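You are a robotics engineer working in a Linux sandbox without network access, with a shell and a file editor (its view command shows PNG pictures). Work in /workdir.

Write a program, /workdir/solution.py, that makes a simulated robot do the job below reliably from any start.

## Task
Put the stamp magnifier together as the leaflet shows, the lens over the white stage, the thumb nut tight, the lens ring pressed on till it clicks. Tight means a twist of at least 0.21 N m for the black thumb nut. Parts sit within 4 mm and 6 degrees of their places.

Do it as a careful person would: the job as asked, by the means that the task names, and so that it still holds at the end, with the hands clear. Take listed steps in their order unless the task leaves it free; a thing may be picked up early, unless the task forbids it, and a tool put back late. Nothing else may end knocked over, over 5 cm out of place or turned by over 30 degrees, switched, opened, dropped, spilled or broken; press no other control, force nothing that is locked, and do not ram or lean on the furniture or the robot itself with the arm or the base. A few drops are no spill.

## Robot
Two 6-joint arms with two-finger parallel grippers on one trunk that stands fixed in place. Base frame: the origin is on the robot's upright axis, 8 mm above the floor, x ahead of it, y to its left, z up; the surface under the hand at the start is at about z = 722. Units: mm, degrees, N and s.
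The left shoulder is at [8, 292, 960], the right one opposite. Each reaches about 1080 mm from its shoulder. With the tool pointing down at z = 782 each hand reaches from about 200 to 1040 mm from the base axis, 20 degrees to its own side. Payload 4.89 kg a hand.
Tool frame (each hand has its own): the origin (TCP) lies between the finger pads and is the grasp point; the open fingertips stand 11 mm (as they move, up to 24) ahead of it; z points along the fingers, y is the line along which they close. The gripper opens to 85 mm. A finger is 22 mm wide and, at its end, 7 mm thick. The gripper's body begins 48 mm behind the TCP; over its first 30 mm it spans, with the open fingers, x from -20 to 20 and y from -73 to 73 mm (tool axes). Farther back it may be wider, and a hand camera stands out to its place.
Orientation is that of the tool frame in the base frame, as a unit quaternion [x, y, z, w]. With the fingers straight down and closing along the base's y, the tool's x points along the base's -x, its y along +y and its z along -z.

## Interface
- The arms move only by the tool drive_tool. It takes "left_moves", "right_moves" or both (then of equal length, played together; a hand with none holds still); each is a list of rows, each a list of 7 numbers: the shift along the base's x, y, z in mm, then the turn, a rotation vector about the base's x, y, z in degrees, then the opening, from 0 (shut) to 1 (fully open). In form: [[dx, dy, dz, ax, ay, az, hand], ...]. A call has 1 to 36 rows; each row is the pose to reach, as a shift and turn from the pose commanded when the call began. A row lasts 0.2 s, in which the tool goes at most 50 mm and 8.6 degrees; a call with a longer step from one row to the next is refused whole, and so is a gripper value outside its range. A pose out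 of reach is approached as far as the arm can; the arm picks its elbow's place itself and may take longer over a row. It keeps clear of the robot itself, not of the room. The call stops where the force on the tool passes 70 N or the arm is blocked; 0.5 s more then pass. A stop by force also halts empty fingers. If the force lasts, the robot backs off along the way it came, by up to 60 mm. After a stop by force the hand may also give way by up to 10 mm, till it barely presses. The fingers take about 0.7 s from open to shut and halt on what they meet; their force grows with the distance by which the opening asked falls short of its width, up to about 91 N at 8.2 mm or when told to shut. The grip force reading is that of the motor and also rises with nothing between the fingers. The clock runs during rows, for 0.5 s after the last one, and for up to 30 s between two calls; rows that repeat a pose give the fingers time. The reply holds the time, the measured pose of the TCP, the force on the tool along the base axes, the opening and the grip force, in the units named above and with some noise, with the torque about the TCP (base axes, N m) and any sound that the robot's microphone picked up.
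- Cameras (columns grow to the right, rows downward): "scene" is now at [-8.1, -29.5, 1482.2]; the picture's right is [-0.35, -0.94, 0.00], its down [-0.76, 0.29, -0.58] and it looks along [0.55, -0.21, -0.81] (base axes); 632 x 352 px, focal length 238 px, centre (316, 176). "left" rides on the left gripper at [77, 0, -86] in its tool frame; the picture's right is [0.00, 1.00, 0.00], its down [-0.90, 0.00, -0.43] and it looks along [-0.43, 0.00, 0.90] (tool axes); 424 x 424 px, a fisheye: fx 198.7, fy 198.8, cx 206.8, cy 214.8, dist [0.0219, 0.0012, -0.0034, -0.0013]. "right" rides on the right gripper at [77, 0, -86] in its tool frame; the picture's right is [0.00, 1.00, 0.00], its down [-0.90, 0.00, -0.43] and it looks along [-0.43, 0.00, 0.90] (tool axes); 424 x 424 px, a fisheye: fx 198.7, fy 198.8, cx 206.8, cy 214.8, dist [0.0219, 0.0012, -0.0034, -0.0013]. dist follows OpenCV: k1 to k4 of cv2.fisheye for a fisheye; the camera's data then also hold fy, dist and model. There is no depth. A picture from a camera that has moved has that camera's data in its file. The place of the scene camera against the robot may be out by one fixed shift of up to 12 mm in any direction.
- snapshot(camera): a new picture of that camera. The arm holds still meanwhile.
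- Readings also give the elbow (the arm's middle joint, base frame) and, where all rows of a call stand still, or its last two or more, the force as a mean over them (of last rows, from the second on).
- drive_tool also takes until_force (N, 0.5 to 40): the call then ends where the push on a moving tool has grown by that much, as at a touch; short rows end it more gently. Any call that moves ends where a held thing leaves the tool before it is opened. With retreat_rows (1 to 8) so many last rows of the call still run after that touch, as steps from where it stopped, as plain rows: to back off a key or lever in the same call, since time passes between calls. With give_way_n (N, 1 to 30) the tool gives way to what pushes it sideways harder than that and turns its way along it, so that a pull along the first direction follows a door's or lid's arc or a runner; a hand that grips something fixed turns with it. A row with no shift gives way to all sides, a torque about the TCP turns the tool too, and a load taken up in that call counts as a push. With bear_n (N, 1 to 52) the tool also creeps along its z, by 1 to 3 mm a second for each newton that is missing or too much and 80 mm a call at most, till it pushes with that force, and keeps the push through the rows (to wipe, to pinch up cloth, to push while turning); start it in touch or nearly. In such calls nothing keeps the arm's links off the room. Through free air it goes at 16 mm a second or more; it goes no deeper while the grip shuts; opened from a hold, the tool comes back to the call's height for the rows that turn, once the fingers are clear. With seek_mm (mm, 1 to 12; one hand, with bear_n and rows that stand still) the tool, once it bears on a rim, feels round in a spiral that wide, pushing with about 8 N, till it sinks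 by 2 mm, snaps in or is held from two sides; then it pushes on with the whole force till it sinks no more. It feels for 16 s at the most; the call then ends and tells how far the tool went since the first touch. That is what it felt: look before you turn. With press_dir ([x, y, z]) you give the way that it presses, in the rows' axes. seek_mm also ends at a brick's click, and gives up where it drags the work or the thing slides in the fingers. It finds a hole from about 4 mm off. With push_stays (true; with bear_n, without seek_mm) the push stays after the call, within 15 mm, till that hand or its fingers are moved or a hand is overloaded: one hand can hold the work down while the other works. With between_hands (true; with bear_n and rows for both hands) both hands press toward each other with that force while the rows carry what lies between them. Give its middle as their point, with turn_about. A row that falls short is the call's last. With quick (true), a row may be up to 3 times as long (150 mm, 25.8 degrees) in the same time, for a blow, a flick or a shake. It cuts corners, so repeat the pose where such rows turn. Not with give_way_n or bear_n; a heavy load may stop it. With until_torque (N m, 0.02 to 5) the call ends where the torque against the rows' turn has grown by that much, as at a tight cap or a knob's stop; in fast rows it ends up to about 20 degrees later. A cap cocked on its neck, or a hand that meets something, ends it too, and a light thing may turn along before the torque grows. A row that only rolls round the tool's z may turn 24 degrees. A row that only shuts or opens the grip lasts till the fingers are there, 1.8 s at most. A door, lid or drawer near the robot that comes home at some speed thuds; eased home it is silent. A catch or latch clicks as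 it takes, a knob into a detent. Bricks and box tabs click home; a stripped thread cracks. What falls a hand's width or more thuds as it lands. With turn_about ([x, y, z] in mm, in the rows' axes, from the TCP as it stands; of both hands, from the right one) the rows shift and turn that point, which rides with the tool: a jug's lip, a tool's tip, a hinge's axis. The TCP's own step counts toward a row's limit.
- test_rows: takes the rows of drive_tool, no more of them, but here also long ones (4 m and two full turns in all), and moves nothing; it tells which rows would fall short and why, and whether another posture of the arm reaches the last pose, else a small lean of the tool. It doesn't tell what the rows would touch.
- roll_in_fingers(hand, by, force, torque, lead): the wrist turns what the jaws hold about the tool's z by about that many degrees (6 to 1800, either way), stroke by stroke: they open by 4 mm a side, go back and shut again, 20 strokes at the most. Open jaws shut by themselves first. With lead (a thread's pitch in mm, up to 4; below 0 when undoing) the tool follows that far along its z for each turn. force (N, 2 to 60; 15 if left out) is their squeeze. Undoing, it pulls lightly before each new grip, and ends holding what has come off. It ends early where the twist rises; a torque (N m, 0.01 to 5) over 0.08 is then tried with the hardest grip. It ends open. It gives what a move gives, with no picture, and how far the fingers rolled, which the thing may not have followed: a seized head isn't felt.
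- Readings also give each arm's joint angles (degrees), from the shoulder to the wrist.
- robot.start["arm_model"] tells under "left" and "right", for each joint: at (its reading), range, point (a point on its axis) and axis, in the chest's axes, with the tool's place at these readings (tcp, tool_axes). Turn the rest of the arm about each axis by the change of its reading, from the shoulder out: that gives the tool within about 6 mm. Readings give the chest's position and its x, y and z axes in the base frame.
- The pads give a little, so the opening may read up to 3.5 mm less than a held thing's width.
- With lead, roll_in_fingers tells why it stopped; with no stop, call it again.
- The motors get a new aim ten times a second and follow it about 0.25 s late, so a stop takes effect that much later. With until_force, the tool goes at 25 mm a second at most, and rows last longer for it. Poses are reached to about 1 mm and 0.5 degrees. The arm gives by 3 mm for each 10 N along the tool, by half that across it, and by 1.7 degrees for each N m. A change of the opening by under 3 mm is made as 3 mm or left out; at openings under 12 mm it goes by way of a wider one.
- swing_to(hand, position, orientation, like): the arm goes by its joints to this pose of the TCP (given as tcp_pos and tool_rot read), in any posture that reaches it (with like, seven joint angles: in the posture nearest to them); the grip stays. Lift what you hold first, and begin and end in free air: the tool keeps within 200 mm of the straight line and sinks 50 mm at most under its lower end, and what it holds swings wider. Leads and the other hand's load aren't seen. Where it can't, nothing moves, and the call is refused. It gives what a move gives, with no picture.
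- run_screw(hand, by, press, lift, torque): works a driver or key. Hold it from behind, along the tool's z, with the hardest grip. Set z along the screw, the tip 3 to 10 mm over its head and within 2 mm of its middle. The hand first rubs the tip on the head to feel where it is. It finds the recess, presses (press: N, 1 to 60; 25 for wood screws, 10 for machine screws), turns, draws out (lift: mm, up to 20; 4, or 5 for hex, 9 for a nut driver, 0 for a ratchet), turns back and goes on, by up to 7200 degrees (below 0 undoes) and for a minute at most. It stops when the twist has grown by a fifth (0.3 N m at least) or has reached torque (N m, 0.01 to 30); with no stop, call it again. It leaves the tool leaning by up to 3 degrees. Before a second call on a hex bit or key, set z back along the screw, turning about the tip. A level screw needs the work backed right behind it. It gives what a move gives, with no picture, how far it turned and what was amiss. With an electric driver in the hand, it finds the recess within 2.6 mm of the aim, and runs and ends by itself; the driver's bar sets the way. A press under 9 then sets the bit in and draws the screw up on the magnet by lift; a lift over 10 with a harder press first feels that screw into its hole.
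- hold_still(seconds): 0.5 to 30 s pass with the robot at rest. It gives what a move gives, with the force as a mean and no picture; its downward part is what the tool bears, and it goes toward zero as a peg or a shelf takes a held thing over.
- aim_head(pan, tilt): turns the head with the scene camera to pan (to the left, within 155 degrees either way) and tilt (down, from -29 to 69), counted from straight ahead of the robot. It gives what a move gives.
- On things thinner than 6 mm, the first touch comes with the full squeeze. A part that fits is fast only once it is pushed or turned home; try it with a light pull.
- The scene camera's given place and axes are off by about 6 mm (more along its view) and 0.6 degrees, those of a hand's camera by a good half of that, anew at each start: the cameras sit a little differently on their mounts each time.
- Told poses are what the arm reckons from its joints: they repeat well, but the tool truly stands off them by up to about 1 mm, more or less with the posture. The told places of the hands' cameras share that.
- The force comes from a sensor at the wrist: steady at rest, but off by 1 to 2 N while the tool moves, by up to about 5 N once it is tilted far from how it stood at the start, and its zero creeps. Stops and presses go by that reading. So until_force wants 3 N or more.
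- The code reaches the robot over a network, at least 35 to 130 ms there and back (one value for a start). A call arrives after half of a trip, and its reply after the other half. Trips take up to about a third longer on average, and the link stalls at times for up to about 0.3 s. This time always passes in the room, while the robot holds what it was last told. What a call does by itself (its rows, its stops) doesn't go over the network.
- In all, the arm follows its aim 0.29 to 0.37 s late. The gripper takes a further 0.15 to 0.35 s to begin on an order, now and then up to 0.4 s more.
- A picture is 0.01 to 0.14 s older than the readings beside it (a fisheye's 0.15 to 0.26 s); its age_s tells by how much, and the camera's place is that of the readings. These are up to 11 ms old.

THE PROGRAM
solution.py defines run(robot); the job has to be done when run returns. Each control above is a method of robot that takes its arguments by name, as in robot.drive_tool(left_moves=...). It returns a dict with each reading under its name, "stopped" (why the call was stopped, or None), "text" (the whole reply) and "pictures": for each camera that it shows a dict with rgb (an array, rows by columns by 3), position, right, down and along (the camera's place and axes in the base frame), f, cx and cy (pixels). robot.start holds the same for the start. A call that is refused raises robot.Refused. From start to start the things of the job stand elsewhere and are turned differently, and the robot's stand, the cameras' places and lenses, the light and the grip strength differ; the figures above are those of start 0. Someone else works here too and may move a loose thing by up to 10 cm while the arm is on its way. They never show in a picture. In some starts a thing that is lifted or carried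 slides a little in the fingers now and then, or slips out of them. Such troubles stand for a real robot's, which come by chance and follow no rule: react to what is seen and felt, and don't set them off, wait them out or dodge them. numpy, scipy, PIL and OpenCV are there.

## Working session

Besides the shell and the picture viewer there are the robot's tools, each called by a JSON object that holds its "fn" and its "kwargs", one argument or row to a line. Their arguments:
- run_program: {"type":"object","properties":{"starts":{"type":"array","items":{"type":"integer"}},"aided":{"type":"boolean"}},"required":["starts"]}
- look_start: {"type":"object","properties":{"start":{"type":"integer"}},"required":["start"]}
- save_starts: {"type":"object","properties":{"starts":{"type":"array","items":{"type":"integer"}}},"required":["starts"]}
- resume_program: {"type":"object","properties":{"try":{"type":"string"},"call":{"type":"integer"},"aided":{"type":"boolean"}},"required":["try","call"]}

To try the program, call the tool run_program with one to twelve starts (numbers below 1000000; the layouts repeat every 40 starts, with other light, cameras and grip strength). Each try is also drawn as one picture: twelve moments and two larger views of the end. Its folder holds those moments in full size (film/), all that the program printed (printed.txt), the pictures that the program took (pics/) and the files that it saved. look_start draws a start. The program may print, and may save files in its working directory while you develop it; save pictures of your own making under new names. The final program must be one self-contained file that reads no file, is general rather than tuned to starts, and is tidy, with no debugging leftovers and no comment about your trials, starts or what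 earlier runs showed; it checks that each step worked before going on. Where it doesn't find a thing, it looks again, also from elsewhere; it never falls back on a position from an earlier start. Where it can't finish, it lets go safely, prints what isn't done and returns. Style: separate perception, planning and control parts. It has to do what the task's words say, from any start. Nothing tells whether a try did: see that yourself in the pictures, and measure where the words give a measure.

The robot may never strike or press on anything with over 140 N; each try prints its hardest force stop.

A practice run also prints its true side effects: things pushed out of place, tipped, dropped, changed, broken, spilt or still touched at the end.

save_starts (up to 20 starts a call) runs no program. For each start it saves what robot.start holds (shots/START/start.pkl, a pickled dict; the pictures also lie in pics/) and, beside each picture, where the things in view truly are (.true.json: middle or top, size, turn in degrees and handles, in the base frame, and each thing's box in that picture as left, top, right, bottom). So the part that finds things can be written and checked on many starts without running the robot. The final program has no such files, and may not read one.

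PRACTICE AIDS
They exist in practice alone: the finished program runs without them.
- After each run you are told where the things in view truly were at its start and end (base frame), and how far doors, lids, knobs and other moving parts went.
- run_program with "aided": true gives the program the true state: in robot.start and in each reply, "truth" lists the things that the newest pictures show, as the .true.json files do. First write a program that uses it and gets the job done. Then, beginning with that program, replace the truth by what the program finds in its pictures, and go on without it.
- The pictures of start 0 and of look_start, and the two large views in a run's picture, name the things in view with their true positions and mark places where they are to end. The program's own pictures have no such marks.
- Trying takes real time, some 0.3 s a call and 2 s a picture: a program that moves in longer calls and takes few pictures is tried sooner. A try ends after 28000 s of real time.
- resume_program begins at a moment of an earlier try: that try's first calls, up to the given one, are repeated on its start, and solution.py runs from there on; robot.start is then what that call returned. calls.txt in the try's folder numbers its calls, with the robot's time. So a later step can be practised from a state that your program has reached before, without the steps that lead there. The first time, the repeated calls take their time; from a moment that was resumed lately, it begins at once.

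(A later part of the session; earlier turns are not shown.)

```bash
cd /workdir && ls && wc -l src/*.py && cat dev/hook.py
```

```text
L
all.txt
build.sh
dev
dev.sh
pics
runs
shots
solution.py
src
start0
t.py
t2.py
   87 src/10_geometry.py
  259 src/20_models.py
  245 src/30_perception.py
  279 src/35_parts.py
  386 src/40_planning.py
  167 src/50_control.py
  437 src/60_job.py
 1860 total


# ---------------- dev hook (never in the final file)
import builtins,pickle,time,traceback,copy
np.set_printoptions(precision=1,suppress=True,linewidth=200)
_LOG=open('log.txt','w'); _S=dict(t=0,n=0,truth={},job=None,snaps=0); _REC=[]
def log(*a): builtins.print(f"#{_S['n']} {_S['t']:.0f}s",*a,file=_LOG,flush=True)
def print(*a): builtins.print(*a); log('!!',*a)
def _take(r):
    if 'time' in r: _S['t']=r['time']
    t=r.get('truth')
    _S['fresh']=new={x['name']:x for x in (t if isinstance(t,list) else t['things'])} if t else {}
    _S['truth'].update(new)
class _Spy:
    def __init__(s,r): s.r=r; s.start=r.start; s.Refused=r.Refused; _take(r.start)
    def __getattr__(s,k):
        def f(**kw):
            r=getattr(s.r,k)(**kw); _S['n']+=1; _S['snaps']+=k=='snapshot'; _take(r)
            side='left' if 'left_moves' in kw or kw.get('hand')=='left' else 'right'
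            ex=[l for l in r['text'].split('\n') if not l.startswith(('time','left_','right_','chest','head pan','left joints','right joints','hardest','stops so','truth','pictures','stopped'))]
            if k!='snapshot' and (ex or r['stopped'] and 'as much as was asked' not in r['stopped']): log('   >>',k,side,r['stopped'],ex,r[side+'_force'],r[side+'_opening'])
            return r
        return f
def _vs(f,cal):
    t=_S['truth'].get(f.part.name); s=f'{f.part.name[-6:]} {f.centre} t{tilt_of(f.pose):.0f} sc {f.score:.2f}'
    if t:
        c=carry(cal.bench@f.pose,np.array([[0,-29.5*_S['job'].kit.scale*(not f.part.round),f.part.height/2]]))[0]; s+=f" err {c-t['centre']} T{t['tilt']}"
    return s
def _wrap(o,name,after):
    g=getattr(o,name) if o else globals()[name]
    def f(*a,**k):
        t=time.process_time(); r=g(*a,**k); _S['dt']=time.process_time()-t; after(r,*a,**k); return r
    setattr(o,name,f) if o else globals().__setitem__(name,f)
def _rec(kind,views,**k):
    J=_S['job']; _REC.append(dict(kind=kind,views=[(v.idx,v.op,copy.deepcopy((v.calibration.bench,v.calibration.mount))) for v in views],scale=J.kit.scale,fitted=len(J.fitted),truth=dict(_S['truth']),n=_S['n'],**k)); pickle.dump(_REC,open('rec.pkl','wb'))
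def _look(v,h): v.idx=_S['snaps']-1; v.op=h.opening; _S['view']=v
_wrap(Hand,'look',_look)
_wrap(None,'calibrate',lambda r,c,v,*a,**k:log('cal',np.round(r,3).tolist(),c.bench[:3,3],round(rotation_vector(c.bench)[2],2),c.mount[:3,3]))
def _det(r,kit,parts,views,*a,**k):
    log('detect',len(views),round(_S['dt'])); _rec('detect',views)
    for f in r: log('   ',_vs(f,views[0].calibration))
_wrap(None,'detect',_det)
def _touch(r,J,h,v):
    b=_S['truth'].get('magnifier base'); log('touch',h.side,h.calibration.bench[:3,3],h.calibration.mount[:3,3],b and (b['centre'],b['foot_top_z']))
_wrap(Job,'touch_base',_touch)
_wrap(Job,'look_at',lambda r,*a:_S.update(views=r))
def _insp(r,J,g,*a):
    c=J.active.calibration; log('inspect',J.active.side,_vs(r,c) if r else 'NONE at '+_vs(g,c)); _rec('inspect',_S['views'],part=g.part.name,guess=g.pose,pose=r and r.pose)
_wrap(Job,'inspect',_insp)
_wrap(None,'bench_drift',lambda r,*a:_S.update(drift=f'drift {r[0][:2,3]} {rotation_vector(r[0])[2]:.1f} {r[1]:.2f}'))
def _home(r,K,p,V):
    log('home',_vs(r,V[0].calibration).replace(str(r.centre),str(r.centre-p.centre(p.home))),r.at_home(),_S['drift']); _rec('home',V,part=p.name,pose=r.pose)
_wrap(None,'examine_home',_home)
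_wrap(Planner,'restaging',lambda r,P,f:log('restage',r[0].side,round(r[0].cost,1),r[0].tool[:3,2],f.part.centre(r[0].held),'->',r[1][:3,2],r[1][:3,3],round(_S['dt'])))
_wrap(Hand,'close_on',lambda r,h,p,g,s:log('closed',round(g.width,1),h.opening,h.reading('grip_force'),(inverse(g.tool)@h.pose)[:3,3],round(g.cost,1)))
def _pos(tag):
    def f(r,h,*a,**k):
        if h.grasp: log(tag,r,(inverse(h.part.home)@h.pose@h.grasp.held)[:3,3],h.reading('force'))
        elif r: log(tag,r,h.pose[:3,3],h.reading('force'),h.reading('wrist_torque')*100,h.opening)
    return f
for _n in ('feel','bear','seek','push','screw'): _wrap(Hand,_n,_pos(_n))
def _ref(r,kit,part,pose,views,*a,**k):
    who=traceback.extract_stack()[-3].name
    if who=='pick': log(who,_vs(r,views[0].calibration),'moved',r.centre-part.centre(pose)); _rec(who,views,part=part.name,guess=pose,pose=r.pose)
_wrap(None,'refine',_ref)
def _hold(r,p,held,tool,v):
    r=r.pose,r.score
    f=Sighting(p,tool@held,r[1]); log('hold',_vs(f,v.calibration).replace(str(f.centre),''),'seen',p.centre(r[0])-p.centre(held),round(rotation_vector(r[0]@inverse(held))[1],1)); _rec('hold',[v],part=p.name,guess=f.pose,tool=tool)
_wrap(None,'examine_hold',_hold)
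_CMD={}; _ERR=open('err.txt','w')
def _drive(r,h,steps,**k):
    c=_CMD.get(h.side)
    if c is None or r or k.get('bear_n'): _CMD[h.side]=h.told_pose[:3,3]
    else: _CMD[h.side]=c=c+np.array(steps[-1][:3]); builtins.print(_S['n'],SIDES[h.side],len(steps),*np.round(steps[-1],2),*(h.told_pose[:3,3]-c).round(2),file=_ERR,flush=True)
    t=h.grasp and _S['truth'].get(h.part.name)
    if t and h.part.name in _S.get('fresh',()):
        q=carry(inverse(h.told_pose),np.array([t['centre']]))[0]
        if _S.get('g') is h.grasp and (length(q-_S['q'])>1.6 or tool_tilt(h.grasp.tool)<2 and abs(t['tilt']-_S['tl'])>2.5): log('SLID',h.part.name[-6:],q-_S['q'],t['tilt'],h.opening); _S['g']=None
        if _S.get('g') is not h.grasp: _S.update(g=h.grasp,q=q,tl=t['tilt'])
_wrap(Hand,'drive',_drive)
RESUME_N=4
def run(robot):
    _S['job']=J=Job(_Spy(robot))
    if robot.start['time']>10:
        g=Job.place; old=J.kit.parts[:RESUME_N]
        for q in old: J.things[q]=Sighting(q,q.home,0.0)
        def pl(s,p):
            i=s.kit.parts.index(p)
            if i==0:
                for q in old: s.things.pop(q,None)
                for q in s.kit.parts[:RESUME_N]: s.things[q]=Sighting(q,q.home,0.0)
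            if i<RESUME_N-1: return s.fitted.append(p)
            if i==RESUME_N-1 and not s.retries: s.retries=1
            g(s,p)
        Job.place=pl
    try: J.run()
    except Exception: log(traceback.format_exc())
    log('cpu',round(time.process_time()))
```

```bash
cd /workdir && cat src/60_job.py
```

```text
# ==================================================================================================
# The job
# ==================================================================================================

BOARD_HEIGHT_GUESS = 744.0      # over the robot's base; the search for the board begins here
NUT_LEAD = 1.25
NUT_TORQUES = 0.30, 0.27, 0.25  # N m; the later ones are for pads that slip before the first
SEATING_FORCE = 12.0            # N, to push the lens arm down its post under the collar
RING_FORCE = 63.0               # N at most on the lens ring
PROBE_OPENING = 12.0            # of the fingers when their tips feel or hold the bench
ATTEMPTS = 10                   # at each step

# Where a hand takes pictures from: x, y toward its own side, z and yaw.
SIDE_STATIONS = [(85, 330, 185, 0), (-10, 250, 175, 0), (95, 150, 175, 0)]
BASE_STATIONS = [(0, 0, 150, -90), (60, 0, 150, 0), (0, 0, 150, 90)]
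SEARCH_STATIONS = [(85, 330, 170, 0), (-70, 330, 170, 0), (-210, 330, 170, 0), (-210, 190, 170, 0),
                   (-210, 50, 170, 0), (-90, 140, 170, 0), (0, 170, 170, 0), (95, 170, 170, 0),
                   (70, 30, 170, 0)]


class Job:
    def __init__(self, robot):
        self.robot = robot
        self.planner = Planner(Kit(USUAL_SCALE),
                               {side: Calibration(np.eye(4), np.eye(4)) for side in SIDES})
        self.hands = {side: Hand(robot, side, self.planner) for side in SIDES}
        self.active = self.hands["left"]    # the hand that isn't parked
        self.things = self.planner.things
        self.fitted = []
        self.retries = 0                    # of the present step
        self.troubles = Setback, robot.Refused

    @property
    def kit(self):
        return self.planner.kit

    @property
    def loose(self):
        return [part for part in self.kit.parts if part not in self.fitted]

    def use(self, side):
        """The hand of this side, once the other is out of its way."""
        for hand in self.hands.values():
            if hand.side != side:
                self.park(hand)
        self.active = self.hands[side]
        return self.active

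    def use_first(self, plan):
        """A hand for which plan(side) gives a tool pose, the active one first, and that pose."""
        for side in sorted(SIDES, key=lambda side: side != self.active.side):
            tool = plan(side)
            if tool is not None:
                return self.use(side), tool
        raise Setback("no hand reaches the magnifier")

    def park(self, hand):
        rest = self.planner.rest_pose(hand.side)
        if length((hand.pose - rest)[:3, 3]) > 25:
            hand.travel(rest)

    # ---- Finding things --------------------------------------------------------------------------

    def find_bench(self):
        """Get a first idea of where the board lies."""
        if self.retries:
            self.robot.aim_head(pan=(0, 20, -20)[self.retries % 3], tilt=50)
        unknown = Calibration(np.eye(4), np.eye(4))
        views = [View(self.robot.snapshot(camera="scene")["pictures"]["scene"], unknown)]
        views += [hand.look() for hand in self.hands.values()]
        bench = spot_bench(views, BOARD_HEIGHT_GUESS)
        for hand in self.hands.values():
            hand.calibration.bench, hand.calibration.mount = bench, np.eye(4)

    def views_from(self, hand, stations):
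        """Pictures from the stations, or from as near them as a hand gets."""
        sign, views = SIDES[hand.side], []
        hand.asked = FULL_OPENING
        for x, y, z, yaw in stations:
            yaw += (0, 25, -25)[self.retries % 3]
            poses = (tool_pose((x + (inward if x < -50 else -inward), sign * y, z), sign * yaw)
                     for inward in range(0, 121, 20))
            pose = next((pose for pose in poses if self.planner.reaches(hand.side, pose, 10)), None)
            if pose is not None:
                hand.travel(pose)
                views.append(hand.look())
        return views

    def measure_bench(self, hand):
        """Measure the bench, the kit's scale and the camera's mount. Returns the views taken."""
        fit = functools.partial(calibrate, hand.calibration)
        views = self.views_from(hand, SIDE_STATIONS)
        scale, _ = fit(views, self.kit.scale, (16, 12, 8, 5), (10, 10, 2), size=0.03)
        views += self.views_from(hand, BASE_STATIONS)
        scale, _ = fit(views, scale, (12, 8, 5), (5, 5, 1), (2, 0.1), 0.02)
        scale, share = fit(views, scale, (5, 4, 3, 2, 1.5), (5, 5, 1), (3, 0.4), 0.02)
        if share < SURE:
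            raise Setback("the board and the base aren't where they seemed to be")
        self.planner.kit = Kit(scale)
        return views

    def touch_base(self, hand, view):
        """Find the base plate's height under the fingertips, which pictures alone leave open."""
        hand.asked = PROBE_OPENING
        tool = self.planner.probing_pose(hand.asked)
        hand.travel(shift(z=20) @ tool)
        if not hand.feel(shift(z=-14) @ tool):
            raise Setback("the fingers don't meet the base")
        hand.rise(2.5)
        hand.feel(shift(z=-6) @ hand.pose, pace=0.7)
        hand.calibration.lift(hand.pose[2, 3] - tool[2, 3], view)
        hand.move(shift(z=115) @ tool)

    def survey(self):
        """Measure the bench with each hand and find the parts."""
        self.find_bench()
        views, scales = [], []
        for side in SIDES:
            views += self.measure_bench(self.use(side))
            self.touch_base(self.active, views[-1])
            scales.append(self.kit.scale)
        self.planner.kit = Kit(np.mean(scales))
        self.note(detect(self.kit, self.loose, views))

    def follow_bench(self, views):
        """Allow for the board having slid on the table."""
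        drift, share = bench_drift(self.kit.assembly(self.fitted), views)
        if share < LIKELY:
            raise Setback("the base isn't seen where it was")
        for hand in self.hands.values():
            hand.calibration.bench = hand.calibration.bench @ drift

    def note(self, sightings):
        """Keep the best sighting of each part, unless a far better one is known."""
        for part in self.loose:
            new = best_of(sighting for sighting in sightings if sighting.part is part)
            if new and (part not in self.things or new.score > 0.8 * self.things[part].score):
                self.things[part] = new

    def look_at(self, place, height, sides=SIDES):
        """Two pictures of a place from different directions."""
        tools = {side: self.hands[side].pose for side in sides}
        side, poses = self.planner.viewpoints(place, height, tools, self.retries)
        hand, views = self.use(side), []
        hand.asked = FULL_OPENING
        for pose in poses:
            hand.travel(pose)
            views.append(hand.look())
        return views

    def candidates(self, part):
        """Where a part may be: where it was, then round that place, then anywhere in reach."""
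        def seen_in(views):
            found = detect(self.kit, self.loose, views, [self.things[each] for each in self.fitted])
            self.note([sighting for sighting in found if sighting.part is not part])
            return [sighting for sighting in found if sighting.part is part]

        last = self.things.get(part)
        if last and last.score:
            yield last
        if last:
            yield from seen_in(self.look_at(last.centre * [1, 1, 0], 150))[:2]
        yield from seen_in([view for side in SIDES
                            for view in self.views_from(self.use(side), SEARCH_STATIONS)])[:4]

    def inspect(self, guess):
        """Look closely where a part should be. Returns a sighting, or None if it isn't there."""
        part = guess.part
        self.things[part] = guess
        views = self.look_at(guess.centre, 45)
        del self.things[part]
        if not views:
            return None
        found = best_of([examine(self.kit, other, guess.centre, 14, views, other is not part, 4)
                         for other in self.loose])
        return levelled(self.kit, found) if found.part is part and found.score > LIKELY else None

    def locate(self, part):
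        """Find a loose part, wherever it has got to."""
        best = None
        for found in filter(None, map(self.inspect, self.candidates(part))):
            confirmed = best and length(found.centre - best.centre) < 3
            best = best_of([found, best or found])
            if found.score > SURE or confirmed and best.score > FAIR:
                break
        if not best:
            raise Setback(f"the {part.name} is nowhere to be seen")
        self.things[part] = best
        return best

    def inspect_home(self, part):
        """Look at a part's place on the magnifier. Returns a sighting, or None if it is empty."""
        views = self.look_at(part.centre(part.home), 50, [self.active.side])
        self.follow_bench(views)
        found = examine_home(self.kit, part, views)
        return found if found.score > FAIR else None

    # ---- Handling the parts ----------------------------------------------------------------------

    def pick(self, sighting, grasp):
        """Take a part, if a last picture shows it still there."""
        part, hand = sighting.part, self.use(grasp.side)
        hand.asked = max(grasp.opening, min(hand.asked, grasp.width + 30))
        before = grasp.tool @ shift(z=-STAND_OFF)
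        hand.travel(before)
        last = refine(self.kit, part, sighting.pose, [hand.look()], [2, 2, 0.2, 0.2, 0.2, 1])
        if last.score < 0.4 * sighting.score or length(last.centre - sighting.centre) > 3.5:
            raise Setback(f"the {part.name} is no longer where it was seen")
        hand.asked = grasp.opening
        hand.move(before)
        hand.feel(grasp.tool, pace=5.0, force=7.0)
        if length((hand.pose - grasp.tool)[:3, 3]) > 2.5:
            raise Setback(f"the fingers met something on their way to the {part.name}")
        hand.settle(grasp.tool)
        hand.close_on(part, grasp, 9 if part is self.kit.arm else 7)
        grasp.held[[0, 2], 3] = (inverse(hand.pose) @ sighting.pose)[[0, 2], 3]
        self.lift(hand)
        return hand

    def lift(self, hand):
        """Raise the held part off its ground, or off the magnifier."""
        part, pose = hand.part, hand.pose @ hand.grasp.held
        offset = (pose - part.home)[:3, 3]
        engaged = length(offset[:2]) < 15 and -3 < offset[2] < part.entry
        hand.rise(15 + (part.entry - offset[2] if engaged else 0))

    def put_down(self, hand, tool):
        part, held = hand.part, hand.grasp.held
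        hand.travel(shift(z=SAG + 10) @ tool)
        hand.feel(shift(z=-3) @ tool)
        self.things[part] = Sighting(part, hand.pose @ held, LIKELY)
        hand.let_go()
        hand.move(hand.pose @ shift(z=-STAND_OFF), pace=15.0)

    def fetch(self, part, sighting=None):
        """Get a part into a hand the right way up, putting it down in between where needed."""
        for _ in range(5):
            sighting = sighting or self.locate(part)
            tools = {side: hand.pose for side, hand in self.hands.items()}
            grasp = (self.planner.direct_grasp(sighting, {self.active.side: self.active.pose})
                     or self.planner.direct_grasp(sighting, tools))
            if grasp:
                return self.pick(sighting, grasp)
            grasp, tool = self.planner.restaging(sighting)
            self.put_down(self.pick(sighting, grasp), tool)
            sighting = None
        raise Setback(f"the {part.name} doesn't come to lie the right way up")

    def check_hold(self, hand):
        """Measure how far the held part has slid down in the fingers, and allow for it."""
        part, held = hand.part, hand.grasp.held
        seen = examine_hold(part, held, hand.pose, hand.look())
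        across, _, down = seen.centre - part.centre(held)
        turned = length(rotation_vector(inverse(held) @ seen.pose))
        if abs(across) > 4 or turned > (12 if part.round else 4.5):
            raise Setback(f"the {part.name} has turned in the fingers")
        if down > 2.5:
            held[2, 3] += down

    def insert(self, hand):
        """Lower the held part into its place, feeling for the opening if it lands on a rim."""
        part, grasp = hand.part, hand.grasp
        goal = self.planner.fitting_pose(hand.side, part, grasp.held, grasp.width + RELEASE)
        if goal is None:
            raise Setback(f"the {part.name} can't be brought to its place as it is held")

        def gap():
            return (hand.pose @ grasp.held - part.home)[2, 3]

        hand.travel(shift(z=part.entry + part.grip_depth + 4) @ goal)
        self.check_hold(hand)
        hand.settle(shift(z=hand.pose[2, 3] - goal[2, 3] - gap() + part.entry + 5) @ goal)
        hand.feel(shift(z=-3) @ goal, pace=4.0)
        for _ in range(3):
            if gap() > part.run + 1.5:
                hand.bear()
            if part is self.kit.collar and 1.5 < gap() < 10:
                hand.feel(shift(z=-gap() - 5) @ hand.pose, pace=1.5, force=SEATING_FORCE)
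            if part.slack < gap() < part.entry - 4:
                self.check_hold(hand)
            if gap() < part.slack:
                return
            before = gap()
            hand.seek(4 if before > part.entry - 4 else 2)
            if gap() > before - 2:
                break
        if gap() > part.slack:
            raise Setback(f"the {part.name} doesn't go into its place")

    # ---- The steps -------------------------------------------------------------------------------

    def place(self, part):
        """Put a part in its place and see that it sits there."""
        last = self.things.get(part)
        found = self.inspect_home(part) if self.retries else None
        if last and length((last.pose - part.home)[:2, 3]) > 40:
            found = None
        if not (found and found.at_home()):
            hand = self.fetch(part, found)
            self.insert(hand)
            self.things[part] = Sighting(part, hand.pose @ hand.grasp.held, 0.0)
            hand.let_go()
            hand.rise(35)
            found = self.inspect_home(part)
        if not (found and found.at_home()):
            raise Setback(f"the {part.name} isn't seen in its place")
        self.things[part] = found
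        self.fitted.append(part)

    @contextlib.contextmanager
    def board_held(self):
        """Have the idle hand hold the board down meanwhile, if it reaches a bare place on it."""
        hand = next(hand for hand in self.hands.values() if hand is not self.active)
        tools = self.planner.steadying_poses(hand.side, PROBE_OPENING)
        if tools:
            tool = tools[2 * self.retries % len(tools)]
            hand.asked = PROBE_OPENING
            hand.travel(shift(z=STAND_OFF) @ tool)
            if not hand.feel(shift(z=-6) @ tool, pace=4.0) or hand.pose[2, 3] > tool[2, 3] + 5:
                raise Setback("the fingers don't come down on the board")
            hand.push(8)
        try:
            yield
        finally:
            hand.push(-16)

    def run_nut_down(self, hand, start, end):
        """Turn the nut between two tool poses. Returns whether it stood the torque twice."""
        hand.travel(shift(z=STAND_OFF) @ start)
        if hand.feel(start, pace=5.0, force=7.0):
            raise Setback("the fingers met something on their way to the thumb nut")
        hand.settle(start)
        torque, stood = NUT_TORQUES[min(self.retries, 2)], 0
        for _ in range(7):
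            seated = stood or start[2, 3] < end[2, 3] + 3.5
            met = hand.screw(240 if seated else 1800, 60 if seated else 35, torque, NUT_LEAD)
            stood = stood + 1 if met else 0
            if stood == 2 or hand.pose[2, 3] < end[2, 3] - 3.5:
                break
        hand.rise(40)
        return stood == 2

    def tighten(self):
        """Run the nut down, and see that it is tight and sits on the collar."""
        nut = self.kit.nut
        opening = 2 * nut.radius + RELEASE
        held = inverse(tool_pose((0, 0, fingertip(2 * nut.radius))))
        hand, end = self.use_first(lambda side: self.planner.fitting_pose(side, nut, held, opening))
        hand.asked = opening
        with self.board_held():
            start = shift(*self.things[nut].centre - nut.centre(nut.home)) @ end
            tight = self.run_nut_down(hand, start, end)
        found = self.inspect_home(nut)
        self.things[nut] = found or self.things[nut]
        if not (tight and found) or found.pose[2, 3] > nut.home[2, 3] + 3.5:
            raise Setback("the thumb nut doesn't come tight on the collar")

    def press(self):
        """Press the ring with both fingertips till it clicks, and see that it sits on the cup."""
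        ring = self.kit.ring
        opening = 2 * ring.solids[1].bore
        hand, tool = self.use_first(lambda side: self.planner.pressing_pose(side, opening))
        hand.asked = opening
        hand.travel(shift(z=10) @ tool)
        hand.settle(shift(z=10) @ tool)
        if not hand.feel(shift(z=-5) @ tool, pace=2.0):
            raise Setback("the fingers don't meet the lens ring")
        zero, force, depth = hand.reading("force")[2], 0.0, 0.0
        while not self.clicked() and force < RING_FORCE - 3 and depth < 30:
            step = min(0.22 * (RING_FORCE - force), 6.0)
            force, depth = hand.push(step) - zero, depth + step
            if hand.reply["stopped"]:
                break
        hand.push(-depth - 5)
        hand.set_opening(FULL_OPENING)
        hand.rise(25)
        if not self.clicked():
            raise Setback("the lens ring doesn't click")
        found = self.inspect_home(ring)
        if not (found and found.at_home()):
            raise Setback("the lens ring isn't seen on the cup")

    def clicked(self):
        return any(hand.clicks for hand in self.hands.values())

    def recover(self):
        """Get the working hand empty and into free air; what it holds goes back where it lay."""
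        hand = self.active
        try:
            if hand.grasp:
                self.lift(hand)
                self.put_down(hand, hand.grasp.tool)
            elif self.planner.clearances(hand.side, hand.pose, hand.opening)[0] < 10:
                hand.follow([hand.pose @ shift(z=-STAND_OFF)], 15.0)
        except self.troubles as trouble:
            print(f"Setback: {trouble}")

    def attempt(self, step, *arguments):
        for self.retries in range(ATTEMPTS):
            try:
                return step(*arguments)
            except self.troubles as trouble:
                print(f"Setback: {trouble}")
                self.recover()
                if self.active.grasp or self.retries == ATTEMPTS - 1:
                    raise

    def withdraw(self):
        """Set down what is still held, wherever that is, and take the hands clear."""
        for hand in self.hands.values():
            try:
                if hand.grasp:
                    hand.feel(shift(z=-hand.pose[2, 3] + self.kit.table_height) @ hand.pose)
                    hand.let_go()
                self.park(hand)
            except self.troubles as trouble:
                print(f"Not done: take the {hand.side} hand clear ({trouble})")

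    def run(self):
        undone = ["tighten the thumb nut", "press the lens ring on"]
        try:
            self.attempt(self.survey)
            for part in self.kit.parts:
                for hand in self.hands.values():
                    hand.clicks = 0
                self.attempt(self.place, part)
                if part in (self.kit.nut, self.kit.ring):
                    self.attempt(self.tighten if part is self.kit.nut else self.press)
                    undone.pop(0)
            print("The magnifier is assembled: the nut is tight and the ring has clicked.")
        except self.troubles:
            print("Not done:", ", ".join([f"fit the {part.name}" for part in self.loose] + undone))
        self.withdraw()


def run(robot):
    Job(robot).run()
```

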